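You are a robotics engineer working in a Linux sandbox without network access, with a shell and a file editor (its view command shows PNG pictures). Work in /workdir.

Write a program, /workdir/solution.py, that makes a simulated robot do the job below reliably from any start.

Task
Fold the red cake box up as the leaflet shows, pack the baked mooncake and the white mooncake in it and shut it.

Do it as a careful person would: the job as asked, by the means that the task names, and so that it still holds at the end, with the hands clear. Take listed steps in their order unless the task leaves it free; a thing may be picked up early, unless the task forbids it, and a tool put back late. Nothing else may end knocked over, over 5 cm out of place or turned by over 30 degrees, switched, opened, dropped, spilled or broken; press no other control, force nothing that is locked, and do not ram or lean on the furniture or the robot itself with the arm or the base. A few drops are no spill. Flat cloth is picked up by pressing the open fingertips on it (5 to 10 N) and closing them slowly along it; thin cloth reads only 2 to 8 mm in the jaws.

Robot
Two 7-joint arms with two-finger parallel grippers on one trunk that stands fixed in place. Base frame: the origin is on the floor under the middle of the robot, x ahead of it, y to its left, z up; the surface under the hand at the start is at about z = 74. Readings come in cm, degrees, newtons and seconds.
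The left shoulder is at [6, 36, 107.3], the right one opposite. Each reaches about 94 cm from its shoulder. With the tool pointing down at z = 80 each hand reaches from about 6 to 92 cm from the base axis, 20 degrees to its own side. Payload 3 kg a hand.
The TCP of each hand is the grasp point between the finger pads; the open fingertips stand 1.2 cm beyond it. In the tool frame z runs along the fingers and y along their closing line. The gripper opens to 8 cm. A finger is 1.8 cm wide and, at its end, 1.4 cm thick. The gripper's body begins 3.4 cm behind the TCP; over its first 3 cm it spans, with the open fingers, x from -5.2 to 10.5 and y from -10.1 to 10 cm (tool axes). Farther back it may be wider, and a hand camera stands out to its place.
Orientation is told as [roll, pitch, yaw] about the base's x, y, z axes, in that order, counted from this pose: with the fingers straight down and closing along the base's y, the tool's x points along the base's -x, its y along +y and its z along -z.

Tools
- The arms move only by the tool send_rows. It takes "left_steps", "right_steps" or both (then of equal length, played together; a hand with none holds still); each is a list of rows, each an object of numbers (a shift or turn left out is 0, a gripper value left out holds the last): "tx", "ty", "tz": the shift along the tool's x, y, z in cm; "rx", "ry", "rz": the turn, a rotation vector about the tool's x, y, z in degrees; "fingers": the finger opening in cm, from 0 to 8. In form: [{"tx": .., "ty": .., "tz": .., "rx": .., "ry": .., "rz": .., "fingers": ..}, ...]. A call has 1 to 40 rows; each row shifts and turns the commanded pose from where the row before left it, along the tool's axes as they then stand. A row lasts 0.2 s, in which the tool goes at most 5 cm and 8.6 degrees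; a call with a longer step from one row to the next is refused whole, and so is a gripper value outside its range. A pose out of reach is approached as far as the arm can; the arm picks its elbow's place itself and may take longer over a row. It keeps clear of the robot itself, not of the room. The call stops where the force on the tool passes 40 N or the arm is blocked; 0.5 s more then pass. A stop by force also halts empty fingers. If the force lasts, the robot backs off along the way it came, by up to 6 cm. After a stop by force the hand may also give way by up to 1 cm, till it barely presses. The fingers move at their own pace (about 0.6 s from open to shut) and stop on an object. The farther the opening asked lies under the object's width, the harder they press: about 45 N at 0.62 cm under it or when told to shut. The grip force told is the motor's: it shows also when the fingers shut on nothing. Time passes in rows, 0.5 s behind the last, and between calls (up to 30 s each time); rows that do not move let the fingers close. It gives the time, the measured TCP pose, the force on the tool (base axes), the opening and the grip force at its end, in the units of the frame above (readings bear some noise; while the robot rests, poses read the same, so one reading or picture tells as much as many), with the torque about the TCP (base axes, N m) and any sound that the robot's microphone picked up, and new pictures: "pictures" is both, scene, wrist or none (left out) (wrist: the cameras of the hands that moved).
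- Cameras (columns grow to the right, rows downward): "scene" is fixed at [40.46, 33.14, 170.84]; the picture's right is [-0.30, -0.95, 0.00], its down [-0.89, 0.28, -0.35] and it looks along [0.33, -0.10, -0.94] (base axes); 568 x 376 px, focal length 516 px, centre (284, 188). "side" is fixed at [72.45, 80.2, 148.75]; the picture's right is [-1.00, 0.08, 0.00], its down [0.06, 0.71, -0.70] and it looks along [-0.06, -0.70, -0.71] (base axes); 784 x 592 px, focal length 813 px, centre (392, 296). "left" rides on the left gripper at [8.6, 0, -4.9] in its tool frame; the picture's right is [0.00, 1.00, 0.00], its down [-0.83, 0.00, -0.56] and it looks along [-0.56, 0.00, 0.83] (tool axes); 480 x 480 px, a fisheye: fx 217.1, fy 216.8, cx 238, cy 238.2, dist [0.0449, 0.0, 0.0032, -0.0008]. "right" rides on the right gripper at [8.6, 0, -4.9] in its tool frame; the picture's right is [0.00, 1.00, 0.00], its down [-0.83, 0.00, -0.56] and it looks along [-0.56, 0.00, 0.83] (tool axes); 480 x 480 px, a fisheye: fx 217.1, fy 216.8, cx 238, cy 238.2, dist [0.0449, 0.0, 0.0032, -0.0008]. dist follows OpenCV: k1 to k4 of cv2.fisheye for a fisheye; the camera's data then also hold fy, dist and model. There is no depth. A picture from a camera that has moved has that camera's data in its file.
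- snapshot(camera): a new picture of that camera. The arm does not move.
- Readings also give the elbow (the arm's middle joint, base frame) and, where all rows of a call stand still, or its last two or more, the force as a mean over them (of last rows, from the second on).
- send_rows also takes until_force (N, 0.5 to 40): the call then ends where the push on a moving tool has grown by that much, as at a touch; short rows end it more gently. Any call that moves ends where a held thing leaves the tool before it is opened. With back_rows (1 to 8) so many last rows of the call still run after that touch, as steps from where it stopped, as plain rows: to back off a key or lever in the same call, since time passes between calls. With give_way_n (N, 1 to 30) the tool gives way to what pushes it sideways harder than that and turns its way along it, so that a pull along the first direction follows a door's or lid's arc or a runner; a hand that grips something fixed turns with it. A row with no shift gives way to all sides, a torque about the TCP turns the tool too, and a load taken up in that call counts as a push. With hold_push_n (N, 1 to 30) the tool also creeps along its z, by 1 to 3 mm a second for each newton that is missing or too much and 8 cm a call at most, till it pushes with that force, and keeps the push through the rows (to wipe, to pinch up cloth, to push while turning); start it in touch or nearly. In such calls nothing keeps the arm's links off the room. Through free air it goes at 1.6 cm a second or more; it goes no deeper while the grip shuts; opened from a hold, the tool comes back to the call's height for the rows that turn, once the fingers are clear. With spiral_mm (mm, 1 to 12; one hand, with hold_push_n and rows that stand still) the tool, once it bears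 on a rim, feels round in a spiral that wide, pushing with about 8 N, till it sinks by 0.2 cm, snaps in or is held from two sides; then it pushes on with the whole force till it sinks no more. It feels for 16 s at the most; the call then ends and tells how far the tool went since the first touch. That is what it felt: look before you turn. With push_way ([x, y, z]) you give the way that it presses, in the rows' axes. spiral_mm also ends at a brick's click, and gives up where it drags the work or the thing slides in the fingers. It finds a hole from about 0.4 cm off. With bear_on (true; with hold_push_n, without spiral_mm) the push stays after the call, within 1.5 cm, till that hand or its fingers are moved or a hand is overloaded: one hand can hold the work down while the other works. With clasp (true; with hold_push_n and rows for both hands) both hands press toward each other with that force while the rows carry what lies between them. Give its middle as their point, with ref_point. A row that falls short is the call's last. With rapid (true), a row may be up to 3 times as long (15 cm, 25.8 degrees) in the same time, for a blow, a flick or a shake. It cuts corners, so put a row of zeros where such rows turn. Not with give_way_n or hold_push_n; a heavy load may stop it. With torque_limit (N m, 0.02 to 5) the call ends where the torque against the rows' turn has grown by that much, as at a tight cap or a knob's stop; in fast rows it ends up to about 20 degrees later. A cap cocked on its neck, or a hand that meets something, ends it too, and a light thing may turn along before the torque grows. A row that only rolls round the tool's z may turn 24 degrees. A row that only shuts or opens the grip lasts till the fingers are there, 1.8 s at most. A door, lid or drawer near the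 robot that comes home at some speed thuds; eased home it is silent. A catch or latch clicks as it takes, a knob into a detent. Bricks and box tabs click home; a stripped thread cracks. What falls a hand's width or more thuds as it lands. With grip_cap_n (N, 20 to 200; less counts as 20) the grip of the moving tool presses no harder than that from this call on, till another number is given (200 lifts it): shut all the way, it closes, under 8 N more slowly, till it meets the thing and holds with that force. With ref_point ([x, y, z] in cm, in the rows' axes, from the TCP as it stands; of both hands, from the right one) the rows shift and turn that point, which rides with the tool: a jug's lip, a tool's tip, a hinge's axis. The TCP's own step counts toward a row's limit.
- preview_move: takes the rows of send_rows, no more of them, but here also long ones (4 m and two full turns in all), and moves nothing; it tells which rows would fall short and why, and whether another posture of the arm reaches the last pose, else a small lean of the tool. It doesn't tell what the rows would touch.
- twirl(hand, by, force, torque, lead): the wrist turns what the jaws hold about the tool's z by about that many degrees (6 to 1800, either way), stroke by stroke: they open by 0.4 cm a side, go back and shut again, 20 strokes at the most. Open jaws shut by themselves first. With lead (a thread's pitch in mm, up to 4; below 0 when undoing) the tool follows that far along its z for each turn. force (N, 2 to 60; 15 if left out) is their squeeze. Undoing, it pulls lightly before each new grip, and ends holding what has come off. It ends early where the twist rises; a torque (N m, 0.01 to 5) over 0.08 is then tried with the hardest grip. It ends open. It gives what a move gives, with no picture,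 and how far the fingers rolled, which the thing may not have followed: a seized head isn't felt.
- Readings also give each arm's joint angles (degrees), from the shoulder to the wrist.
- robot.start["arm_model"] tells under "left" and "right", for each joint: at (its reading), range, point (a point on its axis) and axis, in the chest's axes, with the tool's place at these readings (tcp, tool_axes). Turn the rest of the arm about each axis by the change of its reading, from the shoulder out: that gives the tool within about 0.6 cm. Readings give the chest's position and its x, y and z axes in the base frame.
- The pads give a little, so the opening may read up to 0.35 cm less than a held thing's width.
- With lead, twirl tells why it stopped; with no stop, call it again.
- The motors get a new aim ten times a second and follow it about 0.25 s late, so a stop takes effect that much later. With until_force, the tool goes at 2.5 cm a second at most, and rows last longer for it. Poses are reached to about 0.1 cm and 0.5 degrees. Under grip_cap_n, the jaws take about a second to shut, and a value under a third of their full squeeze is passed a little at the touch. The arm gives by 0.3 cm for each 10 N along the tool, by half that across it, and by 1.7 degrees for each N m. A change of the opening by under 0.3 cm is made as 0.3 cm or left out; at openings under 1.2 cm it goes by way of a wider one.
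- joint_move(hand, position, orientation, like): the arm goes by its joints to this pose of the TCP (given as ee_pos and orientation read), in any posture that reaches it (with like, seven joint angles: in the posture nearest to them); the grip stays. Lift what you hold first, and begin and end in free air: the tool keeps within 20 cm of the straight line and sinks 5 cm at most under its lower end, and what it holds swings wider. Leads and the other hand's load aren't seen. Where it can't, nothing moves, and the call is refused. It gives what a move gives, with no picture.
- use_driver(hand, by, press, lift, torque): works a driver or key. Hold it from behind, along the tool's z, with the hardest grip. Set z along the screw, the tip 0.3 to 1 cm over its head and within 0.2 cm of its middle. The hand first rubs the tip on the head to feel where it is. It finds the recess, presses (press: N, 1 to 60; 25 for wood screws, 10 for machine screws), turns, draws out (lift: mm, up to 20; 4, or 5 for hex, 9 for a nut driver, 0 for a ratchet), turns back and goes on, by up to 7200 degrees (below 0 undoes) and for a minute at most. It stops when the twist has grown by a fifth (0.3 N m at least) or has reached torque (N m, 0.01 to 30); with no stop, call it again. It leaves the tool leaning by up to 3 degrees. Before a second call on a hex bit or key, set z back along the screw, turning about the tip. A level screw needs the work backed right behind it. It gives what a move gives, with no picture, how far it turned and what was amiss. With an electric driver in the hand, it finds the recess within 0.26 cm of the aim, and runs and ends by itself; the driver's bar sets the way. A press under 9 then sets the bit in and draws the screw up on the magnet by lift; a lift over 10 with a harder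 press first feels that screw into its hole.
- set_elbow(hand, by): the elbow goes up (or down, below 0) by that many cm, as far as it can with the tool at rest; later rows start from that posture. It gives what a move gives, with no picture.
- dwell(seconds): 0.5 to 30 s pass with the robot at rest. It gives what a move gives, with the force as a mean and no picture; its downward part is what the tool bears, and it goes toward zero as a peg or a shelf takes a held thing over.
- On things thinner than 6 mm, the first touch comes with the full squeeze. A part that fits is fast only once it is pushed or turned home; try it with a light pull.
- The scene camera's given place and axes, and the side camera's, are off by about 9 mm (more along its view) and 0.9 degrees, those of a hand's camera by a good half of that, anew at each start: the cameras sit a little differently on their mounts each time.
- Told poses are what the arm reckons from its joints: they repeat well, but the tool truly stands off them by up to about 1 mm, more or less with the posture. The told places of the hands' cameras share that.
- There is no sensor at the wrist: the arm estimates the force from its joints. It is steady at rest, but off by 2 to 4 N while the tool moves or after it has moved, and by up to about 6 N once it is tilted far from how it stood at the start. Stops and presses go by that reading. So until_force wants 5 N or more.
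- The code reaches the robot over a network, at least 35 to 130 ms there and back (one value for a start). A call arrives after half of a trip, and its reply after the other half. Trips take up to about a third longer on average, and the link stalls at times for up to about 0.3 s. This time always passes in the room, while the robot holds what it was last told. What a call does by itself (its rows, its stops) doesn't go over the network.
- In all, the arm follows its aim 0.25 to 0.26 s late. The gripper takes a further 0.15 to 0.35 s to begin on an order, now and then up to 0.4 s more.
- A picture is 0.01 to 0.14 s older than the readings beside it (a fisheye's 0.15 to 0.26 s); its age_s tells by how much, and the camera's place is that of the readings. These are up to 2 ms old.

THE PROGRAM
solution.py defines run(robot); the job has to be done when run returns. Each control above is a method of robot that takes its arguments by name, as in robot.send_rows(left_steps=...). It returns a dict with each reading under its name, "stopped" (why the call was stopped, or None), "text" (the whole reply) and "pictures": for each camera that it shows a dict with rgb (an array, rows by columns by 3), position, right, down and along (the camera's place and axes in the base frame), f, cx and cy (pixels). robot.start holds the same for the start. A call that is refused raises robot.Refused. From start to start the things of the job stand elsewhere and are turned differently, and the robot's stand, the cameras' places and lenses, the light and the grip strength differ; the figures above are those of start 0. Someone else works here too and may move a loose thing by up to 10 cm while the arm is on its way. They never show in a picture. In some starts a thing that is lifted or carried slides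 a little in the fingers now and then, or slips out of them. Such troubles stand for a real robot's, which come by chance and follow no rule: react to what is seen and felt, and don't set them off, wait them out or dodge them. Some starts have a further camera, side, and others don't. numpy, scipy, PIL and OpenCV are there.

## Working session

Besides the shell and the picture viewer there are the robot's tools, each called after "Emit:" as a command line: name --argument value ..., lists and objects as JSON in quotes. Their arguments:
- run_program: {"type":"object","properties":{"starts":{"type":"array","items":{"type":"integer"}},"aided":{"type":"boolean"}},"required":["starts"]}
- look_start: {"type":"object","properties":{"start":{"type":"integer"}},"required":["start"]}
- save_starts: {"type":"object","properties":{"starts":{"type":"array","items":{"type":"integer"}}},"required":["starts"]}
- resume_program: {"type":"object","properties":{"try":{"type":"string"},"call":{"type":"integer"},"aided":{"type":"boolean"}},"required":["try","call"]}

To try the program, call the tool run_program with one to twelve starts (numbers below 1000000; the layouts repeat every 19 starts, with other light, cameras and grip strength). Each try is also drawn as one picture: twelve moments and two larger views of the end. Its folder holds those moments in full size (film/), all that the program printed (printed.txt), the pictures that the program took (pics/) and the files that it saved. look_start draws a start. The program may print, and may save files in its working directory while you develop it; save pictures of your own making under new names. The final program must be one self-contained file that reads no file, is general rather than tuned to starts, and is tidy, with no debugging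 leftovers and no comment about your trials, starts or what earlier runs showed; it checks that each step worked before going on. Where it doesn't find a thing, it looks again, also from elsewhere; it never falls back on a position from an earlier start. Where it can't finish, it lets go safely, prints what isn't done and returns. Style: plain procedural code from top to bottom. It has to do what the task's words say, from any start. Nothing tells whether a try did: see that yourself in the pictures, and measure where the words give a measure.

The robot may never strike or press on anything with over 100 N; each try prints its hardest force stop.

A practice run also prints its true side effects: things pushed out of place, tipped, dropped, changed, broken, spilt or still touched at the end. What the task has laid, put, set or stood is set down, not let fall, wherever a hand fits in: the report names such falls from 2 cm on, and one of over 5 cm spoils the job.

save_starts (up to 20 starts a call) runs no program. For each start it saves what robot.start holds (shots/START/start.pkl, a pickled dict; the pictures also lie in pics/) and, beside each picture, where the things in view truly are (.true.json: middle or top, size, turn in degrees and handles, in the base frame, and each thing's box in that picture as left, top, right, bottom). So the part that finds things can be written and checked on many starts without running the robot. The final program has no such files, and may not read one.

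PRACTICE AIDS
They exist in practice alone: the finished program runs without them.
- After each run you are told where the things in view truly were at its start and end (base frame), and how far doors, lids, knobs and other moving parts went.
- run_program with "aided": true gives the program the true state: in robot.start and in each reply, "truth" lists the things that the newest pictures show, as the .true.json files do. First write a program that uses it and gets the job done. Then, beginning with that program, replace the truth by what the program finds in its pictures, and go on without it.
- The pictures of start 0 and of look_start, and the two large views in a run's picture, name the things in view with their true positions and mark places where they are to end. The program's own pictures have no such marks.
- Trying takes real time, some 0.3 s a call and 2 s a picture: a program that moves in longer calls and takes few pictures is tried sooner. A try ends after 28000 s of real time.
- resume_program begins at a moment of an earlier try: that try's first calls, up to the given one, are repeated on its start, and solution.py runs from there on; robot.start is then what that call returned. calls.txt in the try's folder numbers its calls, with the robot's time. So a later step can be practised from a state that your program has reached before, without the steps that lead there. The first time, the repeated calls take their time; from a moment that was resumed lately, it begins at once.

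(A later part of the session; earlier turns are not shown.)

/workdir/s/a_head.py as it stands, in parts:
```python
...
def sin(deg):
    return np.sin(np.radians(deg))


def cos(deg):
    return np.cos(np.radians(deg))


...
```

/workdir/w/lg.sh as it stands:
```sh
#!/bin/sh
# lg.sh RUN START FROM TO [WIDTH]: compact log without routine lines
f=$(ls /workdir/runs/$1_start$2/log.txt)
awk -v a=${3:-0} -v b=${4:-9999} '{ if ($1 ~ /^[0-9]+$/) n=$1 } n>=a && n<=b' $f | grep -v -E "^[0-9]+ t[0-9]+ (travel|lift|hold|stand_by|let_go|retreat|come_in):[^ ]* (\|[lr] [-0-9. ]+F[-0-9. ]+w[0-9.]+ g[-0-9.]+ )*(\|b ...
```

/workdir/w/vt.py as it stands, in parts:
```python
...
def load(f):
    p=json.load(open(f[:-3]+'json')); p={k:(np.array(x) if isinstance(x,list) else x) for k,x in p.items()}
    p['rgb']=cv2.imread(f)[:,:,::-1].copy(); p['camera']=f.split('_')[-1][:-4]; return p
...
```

```bash
cd /workdir; ls runs | grep -E "^01[78]|^020"; cat runs/017*/printed.txt | cut -c1-250 | tail -28; echo; cat runs/018*/printed.txt | cut -c1-250 | tail -16; echo; cat runs/020*/printed.txt | cut -c1-250 | head -8
```

```text
017_start13
018_start13
020_start13
[ 49.9 -24.9  74. ] [1.   0.09 0.  ]
grip t139 |l 1.54 26.31 17.61 F -0 0 -1 w3.6 |r -4.12 -8.73 3.32 F 0 1 1 w0.3 |box 0.1 -0.1 0.2 y95 t0 lbe=77 lfe=78 llw=20 ls=88 rbe=80 rfe=86 rs=77 
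slid t143 |l 20.47 0.89 17.62 F 0 0 -1 w3.6 |r -4.18 -8.85 3.34 F -1 1 4 w0.3 |box 0.0 0.0 0.2 y-180 t0 lbe=77 lfe=78 llw=20 ls=88 rbe=80 rfe=86 rs=77 
pressed t144 |l 20.48 0.90 17.60 F 0 0 -1 w3.6 |r -4.14 -8.87 3.33 F 1 3 12 w0.3 |box 0.0 0.0 0.2 y-180 t0 lbe=77 lfe=78 llw=20 ls=88 rbe=80 rfe=86 rs=77 
under t151 |l 18.97 3.07 -2.75 F 1 1 -2 w3.0 |r -4.15 -8.94 3.34 F -0 0 11 w0.3 |box -0.0 -0.1 0.2 y-180 t0 lbe=77 lfe=78 llw=20 ls=88 rbe=80 rfe=86 rs=77 
(16.5, 0, 40, 3) t152 |l 18.57 3.02 -0.07 F 5 2 -1 w2.9 |r -4.19 -8.96 3.32 F -2 -0 10 w0.3 |box -0.1 -0.1 0.2 y-180 t0 fw=9 iw=5 lbe=77 lfe=78 llw=20 ls=88 rbe=80 rfe=86 rs=77 wt=6 
(15.2, 2.6, 40, 3) t154 |l 17.24 3.02 2.59 F 2 1 -2 w3.0 |r -4.22 -8.97 3.32 F -2 -0 10 w0.3 |box -0.1 -0.1 0.2 y-179 t0 fw=19 iw=11 lbe=77 lfe=78 llw=20 ls=88 rbe=80 rfe=86 rs=77 wt=12 
(13.3, 4.7, 40, 3) t156 |l 15.36 3.02 4.71 F 3 0 -0 w3.0 |r -4.23 -8.98 3.31 F -2 -0 11 w0.3 |box -0.2 -0.1 0.2 y-179 t0 fw=37 iw=10 lbe=77 lfe=83 llw=20 ls=87 rbe=80 rfe=86 rs=77 wt=11 
(10.1, 6.3, 40, 3) t157 |l 12.10 2.99 6.27 F 2 -1 -1 w3.0 |r -4.23 -8.96 3.31 F -2 -0 10 w0.3 |box -0.2 0.0 0.2 y-179 t0 fw=67 iw=5 lbe=77 lfe=87 llw=20 ls=88 rbe=80 rfe=86 rs=77 wt=7 
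(7.3, 6.3, 40, 3) t159 |l 9.24 3.01 6.37 F 2 -1 1 w3.0 |r -4.23 -8.96 3.31 F -2 -0 10 w0.3 |box -0.2 0.0 0.1 y-179 t0 fw=90 iw=5 lbe=77 lfe=90 llw=20 ls=88 rbe=80 rfe=90 rs=77 wt=6 
(4.5, 6.0, 40, 3) t160 |l 6.74 2.95 6.06 F 9 2 2 w2.9 |r -4.48 -9.03 3.31 F -6 -2 10 w0.3 |box -0.7 0.0 0.2 y-177 t0 fw=92 iw=9 lbe=77 lfe=112 llw=20 ls=87 rbe=80 rfe=98 rs=79 wt=40 
(3.6, 5.2, 38, 4.05) t162 |l 6.33 2.92 5.49 F 13 4 13 w4.0 |r -4.49 -9.02 3.30 F -6 -1 10 w0.3 |box -0.8 0.0 0.1 y-177 t0 fw=92 iw=17 lbe=77 lfe=115 llw=20 ls=87 rbe=80 rfe=99 rs=82 wt=55 
(3.4, 4.5, 32, 4.0) t163 |l 5.89 2.81 5.26 F 7 1 15 w4.1 |r -4.49 -9.01 3.30 F -6 -1 10 w0.3 |box -0.8 0.0 0.1 y-177 t0 fw=91 iw=39 lbe=77 lfe=109 llw=20 ls=88 rbe=80 rfe=98 rs=83 wt=54 
free t166 |l 5.66 2.91 4.80 F 1 -2 5 w4.1 |r -14.04 -9.22 13.51 F 1 0 -1 w3.6 |box -0.8 0.0 0.1 y-177 t0 fw=91 iw=38 lbe=77 lfe=92 llw=20 ls=88 rbe=80 rfe=96 rs=86 wt=67 
(3.5, 3.7, 24, 3.6) t168 |l 5.51 2.97 4.35 F -1 -0 4 w3.6 |r -14.02 -9.25 13.47 F 1 0 -1 w3.6 |box -0.8 0.0 0.1 y-177 t0 fw=90 iw=36 lbe=77 lfe=91 llw=20 ls=89 rbe=80 rfe=92 rs=89 wt=88 
(4.0, 2.8, 15, 2.9) t169 |l 5.50 3.00 3.89 F -1 1 3 w2.9 |r -14.02 -9.25 13.47 F 1 -0 -0 w3.6 |box -0.3 0.1 0.1 y-177 t0 fw=88 iw=41 lbe=77 lfe=90 llw=20 ls=90 rbe=80 rfe=90 rs=90 wt=97 
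(4.8, 2.2, 7, 2.0) t170 |l 5.79 2.98 3.52 F -1 -0 5 w1.9 |r -14.02 -9.25 13.48 F 1 0 -1 w3.6 |box -0.3 0.3 0.1 y-180 t0 fw=89 iw=61 lbe=77 lfe=90 llw=20 ls=90 rbe=80 rfe=90 rs=90 wt=98 
(5.5, 2.0, 0, 1.3) t172 |l 5.88 2.96 3.70 F -4 1 6 w1.9 |r -14.02 -9.25 13.48 F 1 0 -1 w3.6 |box 0.0 0.3 0.2 y180 t0 bw=1 fw=89 iw=62 lbe=77 lfe=90 llw=20 ls=90 rbe=80 rfe=90 rs=90 wt=97 
pinch t173 |l 6.00 2.95 3.62 F -4 1 6 w1.9 |r -14.02 -9.25 13.48 F 1 0 -1 w3.6 |box 0.0 0.3 0.2 y180 t0 bw=1 fw=89 iw=63 lbe=77 lfe=90 llw=20 ls=90 rbe=80 rfe=90 rs=90 wt=96 
let go t176 |l 6.19 3.00 8.12 F -1 1 -1 w3.5 |r -14.03 -9.27 13.46 F 1 -0 -1 w3.6 |box -0.2 0.3 0.2 y-180 t0 fw=59 iw=37 lbe=76 lfe=83 llw=20 ls=82 rbe=80 rfe=87 rs=88 wt=61 

start t168 |l 6.43 2.66 4.35 F -1 -0 4 w3.6 g1 |r -13.67 -8.54 13.48 F 1 0 -1 w3.6 g0 |box 0.0 0.0 0.1 y-177 t0 fw=90 iw=36 lbe=77 lfe=91 llw=20 ls=89 rbe=80 rfe=92 rs=89 wt=88 
(3.2, 3.0, 15, 3.7) t170 |l 5.42 2.98 3.59 F 0 1 3 w3.6 g2 |r -13.67 -8.55 13.49 F 1 0 -1 w3.6 g0 |box 0.0 0.1 0.1 y-177 t0 fw=88 iw=35 lbe=77 lfe=90 llw=20 ls=90 rbe=80 rfe=90 rs=90 wt=96 
(3.4, 2.0, 7, 3.45) t171 |l 5.34 3.01 2.89 F -2 0 3 w3.4 g1 |r -13.67 -8.54 13.48 F 1 0 -0 w3.6 g0 |box 0.0 0.1 0.1 y-177 t0 fw=88 iw=46 lbe=77 lfe=90 llw=20 ls=90 rbe=80 rfe=90 rs=90 wt=97 
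(3.9, 1.3, 0, 2.9) t173 |l 5.48 3.00 2.32 F -0 1 3 w2.8 g2 |r -13.67 -8.55 13.49 F 1 1 -0 w3.6 g0 |box 0.0 0.1 0.1 y-177 t0 fw=89 iw=59 lbe=77 lfe=90 llw=20 ls=90 rbe=80 rfe=90 rs=90 wt=97 
(4.3, 1.1, 0, 2.5) t174 |l 5.58 2.97 2.30 F -2 1 4 w2.5 g4 |r -13.67 -8.55 13.49 F 1 1 -1 w3.6 g0 |box -0.1 0.0 0.1 y-177 t0 fw=89 iw=65 lbe=77 lfe=90 llw=20 ls=90 rbe=80 rfe=90 rs=90 wt=95 
(4.7, 1.1, 0, 2.1) t175 |l 5.73 3.00 2.27 F -3 1 4 w2.3 g11 |r -13.67 -8.54 13.49 F 1 1 -0 w3.6 g0 |box -0.1 0.0 0.1 y-177 t0 fw=89 iw=74 lbe=77 lfe=90 llw=20 ls=89 rbe=80 rfe=90 rs=90 wt=89 
  ! left stopped in row 3 (left hand): the held thing left the tool; the commanded pose is now the measured one [ 0.02  0.13 -0.08] [-0.7 -0.   0. ] stopped in row 3 (left hand): the held thing left the tool; the commanded pose is now the measured on
(5.1, 1.1, 0, 1.7) t177 |l 6.07 2.98 2.22 F 1 1 0 w1.7 g0 |r -13.68 -8.55 13.48 F 1 1 -1 w3.6 g0 |box -0.2 0.0 0.2 y-177 t0 fw=90 iw=108 lbe=77 lfe=90 llw=20 ls=88 rbe=80 rfe=90 rs=89 wt=70 stopped in row 3 (left hand): the held thing left the tool; 
(5.5, 1.1, 0, 1.3) t178 |l 6.20 3.04 2.34 F -0 0 0 w1.3 g0 |r -13.67 -8.55 13.48 F 1 0 -1 w3.6 g0 |box -0.2 0.0 0.2 y-177 t0 fw=90 iw=108 lbe=77 lfe=90 llw=20 ls=88 rbe=80 rfe=90 rs=89 wt=70 
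pinch t180 |l 6.20 3.04 2.34 F -1 0 0 w0.9 g41 |r -13.67 -8.55 13.48 F 1 0 -1 w3.6 g0 |box -0.2 0.0 0.2 y-177 t0 fw=90 iw=107 lbe=76 lfe=90 llw=20 ls=88 rbe=80 rfe=90 rs=88 wt=73 
(5.7, 1.2, 6, 1.1) t182 |l 6.38 3.09 2.35 F -1 1 -1 w0.9 g41 |r -13.67 -8.55 13.48 F 1 0 -1 w3.6 g0 |box -0.2 0.1 0.8 y-177 t6 bw=-1 fw=90 iw=107 lbe=76 lfe=90 llw=20 ls=88 rbe=80 rfe=90 rs=88 wt=73 
(5.7, 1.3, 12, 1.1) t184 |l 6.50 3.11 2.34 F 0 1 -0 w0.9 g41 |r -13.67 -8.55 13.48 F 1 0 -1 w3.6 g0 |box -0.2 0.1 1.5 y-177 t11 bw=-1 fw=90 iw=107 lbe=76 lfe=90 llw=20 ls=88 rbe=80 rfe=90 rs=88 wt=73 
(5.7, 1.1, 0, 1.1) t186 |l 6.27 3.06 2.32 F -0 1 -0 w0.9 g41 |r -13.67 -8.55 13.48 F 0 0 -1 w3.6 g0 |box -0.1 0.1 0.2 y-177 t0 fw=90 iw=107 lbe=76 lfe=90 llw=20 ls=88 rbe=80 rfe=90 rs=88 wt=73 
let go t188 |l 6.27 3.18 6.85 F -0 1 -0 w3.6 g0 |r -13.66 -8.55 13.49 F 0 0 -0 w3.6 g0 |box -0.1 0.2 0.2 y-177 t0 fw=90 iw=104 lbe=76 lfe=90 llw=20 ls=88 rbe=80 rfe=90 rs=88 wt=74 

start t190 |l 12.35 2.98 12.78 F -0 -0 -0 w3.6 g0 |r -13.56 -8.76 13.48 F 1 -0 -1 w3.6 g0 |box 0.0 0.0 0.2 y-177 t0 fw=90 iw=104 lbe=76 lfe=90 llw=20 ls=88 rbe=80 rs=88 wt=74 taken
    inner wall [49.5, -13.9, 76.8] [49.5, -13.8, 79.1] [[49.5, -13.9, 75.2]] 104.4
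    wall top [49.5, -13.5, 79.0] [49.5, -13.2, 79.0] None 74.5
    front wall [49.5, -13.2, 76.6] [49.5, -13.2, 74.1] None 89.6
z 6.6 t193 |l 5.36 -0.04 6.62 F 0 -0 -1 w0.0 g30 |r -13.57 -8.74 13.48 F -0 0 -1 w3.6 g0 |box 0.0 0.0 0.2 y-177 t0 fw=90 iw=104 lbe=76 lfe=90 llw=20 ls=88 rbe=80 rs=88 wt=75 
z 6.3 t194 |l 5.34 -0.04 6.45 F 1 2 2 w0.0 g30 |r -13.56 -8.74 13.48 F -0 -0 -1 w3.6 g0 |box 0.0 0.0 0.2 y-177 t0 fw=90 iw=98 lbe=76 lfe=90 llw=20 ls=89 rbe=80 rs=89 wt=80 heard: click, click
z 6.1 t195 |l 5.31 -0.05 6.41 F 2 2 4 w0.0 g30 |r -13.56 -8.73 13.49 F -0 -0 -1 w3.6 g0 |box -0.0 -0.1 0.1 y-177 t0 fw=90 iw=98 lbe=76 lfe=90 llw=20 ls=89 rbe=80 rs=89 wt=80 
z 5.9 t196 |l 5.26 -0.06 6.35 F 1 2 8 w0.0 g30 |r -13.56 -8.73 13.49 F -0 -0 -1 w3.6 g0 |box -0.0 -0.1 0.1 y-177 t0 fw=90 iw=98 lbe=76 lfe=90 llw=20 ls=89 rbe=80 rs=89 wt=80 
```

```bash
cd /workdir; for s in 1 6; do n=$(grep "STEP 3" runs/045_start$s/log.txt | awk '{print $NF}'); echo "=== $s from $n"; sh w/lg.sh 045 $s $((n+10)) $((n+60)) 400 | grep -E "roll_front:(89|90|91)" | head -13 | sed -E 's/\|r [-0-9. ]+F[-0-9. ]+w3\.[56][0-9] g[-0-9.]+ //' | cut -c1-200; done; grep -o '"name": "red cake box[^}]*}' shots/13/pics/*scene.true.json | head -0; python - <<'P'
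import json,glob
f=sorted(glob.glob('/workdir/shots/13/**/*scene*.true.json',recursive=True))[0]
d=json.load(open(f)); d=d['things'] if isinstance(d,dict) and 'things' in d else d
for x in d:
    if 'inner' in x['name'] or 'top' in x['name']: print(x)
P
```

```text
=== 1 from 127
151 t362 roll_front:898 |l 7.76 2.49 6.02 F 10 3 1 w2.89 g0.1 |r -4.21 -8.65 3.24 F -9 -3 5 w0.35 g22.2 |box 52.5 5.0 y93 t0 fw=91 iw=11 lfe=109 rfe=103 wt=36 
152 t364 roll_front:900 |l 7.17 2.25 4.92 F 6 2 13 w4.13 g0.6 |r -4.27 -8.56 3.23 F -10 -2 6 w0.39 g22.0 |box 52.5 4.9 y94 t0 iw=7 lfe=112 ls=92 rfe=118 rs=90 wt=84 
155 t368 roll_front:902 |l 7.12 2.20 4.81 F 3 -0 10 w4.13 g0.7 |box 52.5 4.8 y94 t0 lfe=108 wt=88 
156 t370 roll_front:906 |l 6.96 2.21 5.15 F 8 6 28 w3.78 g3.2 iw=6 lfe=107 
157 t371 roll_front:906 |l 7.02 2.26 5.65 F -1 1 4 w3.67 g0.3 |box 52.8 4.1 y94 t0 fw=88 lfe=98 ls=88 rfe=107 rs=88 wt=86 stopped in row 4 (left hand): the force on the tool passed its limit at 47 N
158 t373 roll_front:906 |l 6.87 2.23 5.80 F 1 -2 8 w3.43 g0.9 |box 52.9 3.9 y94 t0 fw=88 lfe=93 rfe=97 wt=88 stopped in row 7 (left hand): the force on the tool passed its limit at 48 N
159 t376 roll_front:906 |l 5.44 2.73 2.36 F -1 -1 2 w2.92 g1.8 |box 52.4 5.3 y91 t0 fw=89 iw=56 lfe=90 ls=90 rfe=90 rs=90 wt=97 
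160 t377 roll_front:906 |l 5.66 2.79 2.12 F -0 1 1 w2.54 g2.5 |box 52.2 5.2 y89 t0 iw=62 
161 t379 roll_front:906 |l 5.65 2.85 2.07 F -0 -0 -0 w2.50 g11.5 |box 52.3 5.4 y89 t0 iw=63 wt=96 
162 t380 roll_front:906 |l 5.86 2.81 2.11 F 0 -0 -0 w2.03 g8.5 |box 52.3 5.5 y89 t0 iw=83 ls=89 rs=89 wt=83 
163 t382 roll_front:906 |l 6.11 2.75 2.11 F 0 1 1 w1.48 g5.3 |box 52.2 5.4 y89 t0 iw=100 wt=73 
164 t384 roll_front:908 |l 6.41 2.77 2.08 F -0 -0 1 w0.94 g21.8 |box 52.2 5.2 y89 t0 fw=90 iw=106 
167 t388 roll_front:913 |l 5.53 -0.23 7.74 F -1 1 -1 w0.00 g16.0  
=== 6 from 140
164 t385 roll_front:898 |l 7.57 2.63 6.01 F 9 3 3 w2.96 g0.1 |r -4.10 -8.77 3.24 F -3 -1 8 w0.30 g39.9 |box 53.0 5.4 y93 t0 fw=92 iw=11 lfe=112 rfe=105 rs=68 wt=37 
165 t388 roll_front:900 |l 6.87 2.37 5.00 F 8 2 14 w4.08 g0.5 |r -4.19 -8.70 3.24 F -4 -1 5 w0.32 g39.6 |box 53.0 5.3 y94 t0 iw=8 lfe=114 rfe=120 rs=89 wt=82 
168 t392 roll_front:902 |l 6.78 2.35 4.90 F 5 -0 10 w4.08 g0.8 lfe=105 wt=86 
169 t394 roll_front:906 |l 6.57 2.35 5.23 F 6 4 27 w3.68 g3.4 iw=7 lfe=104 wt=88 
170 t395 roll_front:906 |l 6.59 2.38 5.69 F 0 -1 7 w3.62 g1.2 |box 53.4 4.5 y94 t0 fw=90 lfe=98 ls=88 rfe=107 rs=88 wt=84 stopped in row 5 (left hand): the force on the tool passed its limit at 47 N
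171 t397 roll_front:906 |l 6.30 2.39 5.73 F -1 -1 8 w3.36 g0.6 lfe=94 ls=89 rfe=97 rs=90 wt=89 stopped in row 8 (left hand): the force on the tool passed its limit at 46 N
172 t400 roll_front:906 |l 5.44 2.84 2.43 F -1 -1 7 w2.90 g1.3 |box 53.2 5.4 y93 t0 fw=89 iw=56 lfe=90 rbe=78 rfe=90 wt=97 
173 t402 roll_front:906 |l 5.62 2.86 2.25 F -2 -0 7 w2.48 g3.2 |box 53.1 5.3 y92 t0 iw=64 wt=96 
174 t403 roll_front:906 |l 5.62 2.85 2.24 F -2 -0 6 w2.38 g12.3 |box 53.1 5.5 y92 t0 iw=66 wt=94 
175 t404 roll_front:906 |l 5.92 2.84 2.24 F -1 -1 6 w1.88 g12.3 iw=87 rs=89 wt=80 
176 t406 roll_front:906 |l 6.14 2.76 2.23 F 0 0 6 w1.44 g6.8 |box 53.0 5.5 y92 t0 iw=101 ls=88 wt=72 
177 t407 roll_front:908 |l 6.34 2.76 2.19 F -1 0 6 w0.92 g39.6 |box 52.9 5.3 y91 t0 fw=90 iw=108 
180 t412 roll_front:913 |l 5.64 -0.20 7.73 F -0 -0 1 w0.00 g29.8  
{'name': 'red cake box wall top', 'centre': [61.2, -30.3, 74.1], 'moves': 'turns', 'axis': [0.07, -1.0, 0.0], 'pivot': [60.8, -30.3, 74.1], 'now': -0.0, 'shut_open': [90.0, 0.0], 'box': [274, 148, 295, 231]}
```

```bash
cd /workdir; python - <<'P'
import pickle,glob,numpy as np
for s in (13,6,1):
    fs=sorted(glob.glob('runs/045_start%d/look_*.pkl'%s))
    for f in fs:
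        d=pickle.load(open(f,'rb')); T=d['T']
        if 'top' in d['creases']:
            a=[T['red cake box '+n]['now'] for n in ('front wall','wall top','inner wall')]
            c=np.radians(np.cumsum(a)); L=np.array([4.82,.7,4.85])
            print(f[-26:],a,'u %.3f z %.3f'%(6.65+L@np.cos(c),.15+L@np.sin(c)),[T['red cake box '+n]['now'] for n in ('left side','right side','left front ear','right front ear')], {k:v for k,v in T['red cake box inner wall'].items() if k not in('name','box','axis','pivot','centre','moves','now')})
for a in ([89.6,74.5,104.4],[90,80,98]):
    c=np.radians(np.cumsum(a)); print('020',6.65+L@np.cos(c),.15+L@np.sin(c))
P
sh w/lg.sh 045 1 166 171 200;  sh w/lg.sh 045 6 178 183 200; ls runs/045_start13/film | head -20
```

```text
s/045_start13/look_191.pkl [89.7, 69.9, 108.3] u 5.841 z 0.367 [88.3, 88.3, 89.6, 89.6] {'handles': [[52.7, -14.1, 75.3]], 'shut_open': [90.0, 0.0]}
s/045_start13/look_202.pkl [89.7, 69.9, 108.3] u 5.841 z 0.367 [88.3, 88.3, 89.6, 89.6] {'handles': [[52.7, -14.1, 75.3]], 'shut_open': [90.0, 0.0]}
s/045_start13/look_250.pkl [89.7, 69.9, 108.3] u 5.841 z 0.367 [88.3, 88.3, 89.6, 89.6] {'handles': [[52.6, -14.2, 75.3]], 'shut_open': [90.0, 0.0]}
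s/045_start13/look_261.pkl [89.7, 69.9, 108.3] u 5.841 z 0.367 [88.3, 88.3, 89.6, 89.6] {'handles': [[52.6, -14.2, 75.3]], 'shut_open': [90.0, 0.0]}
s/045_start13/look_309.pkl [89.7, 70.0, 108.1] u 5.833 z 0.366 [88.3, 88.3, 89.6, 89.6] {'handles': [[52.6, -14.2, 75.3]], 'shut_open': [90.0, 0.0]}
ns/045_start6/look_189.pkl [89.7, 70.0, 108.2] u 5.841 z 0.366 [88.3, 88.3, 89.6, 89.6] {'handles': [[52.9, 11.4, 75.3]], 'shut_open': [90.0, 0.0]}
ns/045_start6/look_199.pkl [89.7, 70.0, 108.2] u 5.841 z 0.366 [88.3, 88.3, 89.6, 89.6] {'handles': [[52.9, 11.4, 75.3]], 'shut_open': [90.0, 0.0]}
ns/045_start6/look_233.pkl [89.7, 69.9, 108.3] u 5.841 z 0.367 [88.3, 88.3, 89.6, 89.6] {'handles': [[52.6, 10.6, 75.3]], 'shut_open': [90.0, 0.0]}
ns/045_start6/look_243.pkl [89.7, 69.9, 108.3] u 5.841 z 0.367 [88.3, 88.3, 89.6, 89.6] {'handles': [[52.6, 10.6, 75.3]], 'shut_open': [90.0, 0.0]}
ns/045_start6/look_291.pkl [89.7, 69.9, 108.2] u 5.833 z 0.368 [88.3, 88.3, 89.6, 89.6] {'handles': [[52.6, 10.9, 75.3]], 'shut_open': [90.0, 0.0]}
ns/045_start1/look_175.pkl [89.4, 82.8, 96.3] u 5.880 z 0.216 [88.8, 88.8, 89.6, 89.6] {'handles': [[52.3, 11.4, 75.1]], 'shut_open': [90.0, 0.0]}
ns/045_start1/look_185.pkl [89.4, 82.8, 96.3] u 5.880 z 0.216 [88.8, 88.8, 89.6, 89.6] {'handles': [[52.3, 11.4, 75.1]], 'shut_open': [90.0, 0.0]}
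ns/045_start1/look_219.pkl [89.4, 83.1, 96.0] u 5.880 z 0.213 [90.7, 88.9, 89.6, 89.6] {'handles': [[52.0, 10.4, 75.1]], 'shut_open': [90.0, 0.0]}
ns/045_start1/look_229.pkl [89.4, 83.1, 96.0] u 5.880 z 0.213 [90.7, 88.9, 89.6, 89.6] {'handles': [[52.0, 10.4, 75.1]], 'shut_open': [90.0, 0.0]}
ns/045_start1/look_277.pkl [89.4, 83.7, 95.4] u 5.879 z 0.205 [90.6, 90.4, 89.6, 89.6] {'handles': [[52.6, 10.6, 75.1]], 'shut_open': [90.0, 0.0]}
020 5.883472558658541 0.3133159669532536
020 5.7913720138843265 0.2445082133242376
167 t388 roll_front:913 |l 5.53 -0.23 7.74 F -1 1 -1 w0.00 g16.0 |r -13.55 -9.21 13.43 F -2 -1 2 w3.59 g0.1  
168 t390 roll_front:914 |l 5.46 -0.21 6.12 F 0 2 13 w0.00 g15.5 |r -13.55 -9.08 13.45 F -2 -0 2 w3.59 g0.0 |box 52.3 5.4 y89 t0 iw=97 wt=82 heard: click, click
178 t410 let_go:512<roll_front |l 6.40 2.71 1.92 F -1 -0 2 w3.62 g0.1 |r -13.48 -8.97 13.45 F 3 1 -1 w3.60 g0.1 |box 52.9 5.4 y91 t0 wt=70 
180 t412 roll_front:913 |l 5.64 -0.20 7.73 F -0 -0 1 w0.00 g29.8 |r -13.48 -8.96 13.45 F 3 2 -0 w3.60 g0.0  
181 t414 roll_front:914 |l 5.59 -0.28 6.24 F 1 4 21 w0.00 g30.1 |r -13.49 -8.84 13.47 F 4 0 0 w3.60 g0.0 |box 53.0 5.4 y91 t0  
00_0s.png
01_21s.png
02_60s.png
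03_85s.png
04_106s.png
05_158s.png
06_201s.png
07_288s.png
08_366s.png
09_461s.png
10_633s.png
11_671s.png
```

```bash
cd /workdir
sh w/lg.sh 045 0 26 110 250 | grep -E "overfold|crease_right|hold:|==|!!" | head -34
```

```text
  == look cpu 1.1 err -0.05 0.12 yaw -0.4 at 53.9 22.2 47  | true  | share 1.0
  == look cpu 1.2 err -0.05 0.10 yaw -0.5 at 53.7 23.1 45  | true  | share 1.0
62 t131 crease_right:778 |l -3.73 9.74 14.96 F 1 -0 -2 w2.52 g0.2 |r 0.13 -8.00 1.74 F -3 -0 19 w5.98 g0.1 |box 55.6 21.4 y45 t44 bw=14 fw=2 llw=7 ls=44 rs=6 
63 t133 crease_right:779 |l -4.19 6.40 18.82 F 0 2 -1 w2.52 g0.1 |r 0.11 -5.90 2.19 F -4 -0 25 w6.01 g0.4 |box 57.3 20.1 y43 t62 bw=17 llw=12 ls=54 rs=8 
64 t136 crease_right:780 |l -3.71 12.37 9.39 F -1 -1 -1 w2.52 g0.0 |r 0.18 -9.50 1.74 F -3 1 20 w6.01 g0.4 |box 54.5 22.5 y45 t27 bw=8 llw=4 ls=27 rs=3 
65 t138 crease_right:781 |l -3.68 12.49 9.38 F -1 -1 -1 w2.52 g0.0 |r -0.01 -10.81 4.76 F 1 1 0 w6.01 g0.0 |box 54.6 22.4 y45 t27 bw=4 llw=2 ls=26 
66 t141 crease_right:782 |l -3.67 17.43 -1.83 F 0 -1 -0 w2.52 g0.1 |r 0.06 -11.36 4.78 F 1 1 1 w6.01 g0.0 |box 54.2 22.7 y45 t0 bw=3 rs=1 
  == look cpu 1.4 err -0.03 0.05 yaw 0.0 at 54.2 22.8 45 side+1=1 side-1=29 | true bw=3 ls=25 | share 0.99
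82 t176 overfold:802 |l -0.25 10.20 2.98 F 1 23 -0 w5.98 g0.1 |r 0.01 -4.46 2.20 F 3 -13 19 w7.49 g0.6 |box 55.3 22.2 y45 t8 rs=51 
83 t178 overfold:803 |l -0.24 10.30 2.24 F -0 22 -2 w5.98 g0.0 |r -0.02 -3.61 2.11 F 2 -14 18 w7.49 g0.2 |box 55.9 21.6 y45 t5 rs=54 
84 t180 overfold:804 |l -0.28 12.87 3.58 F -1 0 -0 w5.98 g0.4 |r 0.00 -3.55 1.72 F 3 -5 14 w7.49 g0.0 |box 55.4 21.9 y45 t0 rs=50 
94 t202 overfold:802 |l -0.25 6.14 1.62 F -3 -0 15 w7.45 g0.0 |r -0.25 -5.83 3.25 F 1 -1 1 w6.01 g0.0 ls=11 
95 t205 overfold:803 |l -0.24 6.15 1.62 F -3 -0 15 w7.45 g0.0 |r -0.24 -5.12 2.28 F 1 1 2 w6.01 g0.1  
96 t208 overfold:804 |l -0.23 6.14 1.62 F -3 0 15 w7.45 g0.0 |r -0.25 -9.36 3.76 F -1 1 0 w6.01 g0.1  
  == look cpu 1.4 err -0.05 0.06 yaw -0.4 at 55.6 21.7 45 side+1=30 side-1=12 | true ls=11 rs=28 | share 0.97
  !! TROUBLE a side does not stand up
```

```bash
cd /workdir; sh w/lg.sh 045 0 104 235 220 | grep -E "overfold|crease_right:77[89]|==|!!" | head -30; grep -E "^(7[6-9]|8[01]) " runs/045_start0/log.txt | cut -c1-200
```

```text
  == look cpu 1.7 err -0.07 0.08 yaw -0.4 at 55.6 21.7 45 side+1=30 side-1=13 frontear+1=-0 frontear-1=1 backear+1=2 backear-1=1 | true ls=11 rs=28 | share 0.99
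  == look cpu 1.4 err -0.06 0.11 yaw 0.2 at 54.5 22.2 46  | true ls=11 rs=28 | share 0.98
  == look cpu 1.4 err -0.13 0.12 yaw -0.4 at 53.8 22.5 48  | true ls=11 rs=28 | share 0.98
154 t321 crease_right:778 |l -3.71 9.21 14.99 F -0 -0 -2 w2.48 g0.1 |r -0.04 -8.57 1.75 F -6 1 20 w6.01 g0.3 |box 55.4 21.3 y47 t39 bw=13 fw=3 llw=4 ls=39 rs=36 
155 t323 crease_right:779 |l -3.65 4.80 18.83 F -1 1 1 w2.48 g0.0 |r 0.02 -7.59 1.75 F -7 1 20 w6.01 g0.0 |box 56.1 20.6 y47 t48 bw=17 llw=8 ls=48 rfe=-1 rs=60 
  == look cpu 1.2 err -0.00 0.06 yaw 0.4 at 52.4 23.7 46 side+1=-9 side-1=16 | true ls=14 rs=-9 | share 0.98
  !! TROUBLE the right side has not begun to fold
  == look cpu 1.7 err -0.03 0.06 yaw 0.4 at 52.4 23.7 46 side+1=-9 side-1=16 frontear+1=0 frontear-1=-1 backear+1=0 backear-1=1 | true ls=14 rs=-9 | share 0.99
  == look cpu 1.2 err -0.11 0.11 yaw -0.1 at 53.6 23.5 44  | true bw=2 ls=13 rs=-9 | share 0.99
199 t415 crease_right:778 |l -3.66 9.76 14.96 F -1 1 -0 w2.48 g0.0 |r -0.07 -7.99 1.75 F -5 -0 19 w5.98 g0.0 |box 55.5 21.8 y44 t43 bw=15 fw=2 llw=5 ls=43 rs=11 
200 t417 crease_right:779 |l -4.00 6.15 18.92 F -0 3 0 w2.48 g0.0 |r 0.05 -6.14 1.99 F -1 1 22 w6.01 g0.2 |box 56.9 20.6 y42 t60 bw=20 fw=1 lfe=1 llw=11 ls=56 rs=25 
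  == look cpu 1.6 err -0.09 0.08 yaw 0.4 at 54.0 23.3 43 side+1=5 side-1=29 | true bw=5 ls=26 rs=4 | share 0.98
219 t459 overfold:802 |l -0.14 7.99 3.29 F -2 2 2 w5.98 g0.1 |r 0.06 -4.53 1.71 F -1 -0 15 w7.49 g0.0 |box 54.2 23.3 y43 t0 bw=3 rbe=-3 rs=131 
220 t462 overfold:803 |l -0.13 7.46 2.77 F -1 4 11 w5.98 g0.0 |r 0.07 -4.53 1.71 F -1 -1 15 w7.49 g0.0 fw=0 rbe=-19 rfe=-19 rs=144 
221 t464 overfold:804 |l -0.20 11.52 3.62 F -0 -1 1 w6.01 g0.0 |r 0.07 -4.53 1.71 F -1 -0 15 w7.49 g0.1 rbe=-6 rfe=-6 rs=76 
231 t486 overfold:802 |l -0.08 4.41 1.62 F -4 0 15 w7.49 g0.1 |r 0.01 -7.88 3.40 F 2 -3 3 w5.98 g0.0 lbe=-3 ls=132 
232 t488 overfold:803 |l -0.07 4.41 1.62 F -3 0 14 w7.49 g0.1 |r -0.00 -7.39 2.92 F -3 -7 13 w6.01 g0.1 lbe=-17 lfe=-18 ls=143 
233 t491 overfold:804 |l -0.06 4.41 1.62 F -4 0 15 w7.49 g0.1 |r -0.02 -11.34 3.86 F 2 0 1 w6.01 g0.0 lbe=-5 lfe=-5 ls=76 
76 t160 hold:496<fold_pair<fold_sides |r -0.02 -4.55 1.72 F -0 -1 10 w7.52 g0.8 |box 54.3 22.8 y45 t0  
77 t160 hold:500<fold_pair<fold_sides |r 0.03 -4.55 1.72 F -2 -0 12 w7.52 g0.8  
78 t161 hold:500<fold_pair<fold_sides |r 0.04 -4.55 1.71 F -2 0 16 w7.52 g0.2  
79 t164 travel:462<come_in<overfold |l -0.19 16.11 10.05 F -1 -2 0 w5.98 g0.1 |r -0.02 -4.49 1.71 F -1 -1 15 w7.52 g0.3 |box 54.4 22.8 y45 t0  
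80 t169 travel:469<come_in<overfold |l -0.23 16.04 -1.00 F -0 -1 1 w5.98 g0.1 |r -0.01 -4.49 1.71 F -1 -0 16 w7.52 g0.3  
81 t170 come_in:757<overfold<fold_pair |l -0.18 14.06 -1.01 F -0 -1 1 w5.98 g0.1 |r -0.01 -4.49 1.71 F 1 -0 15 w7.52 g0.3  
```

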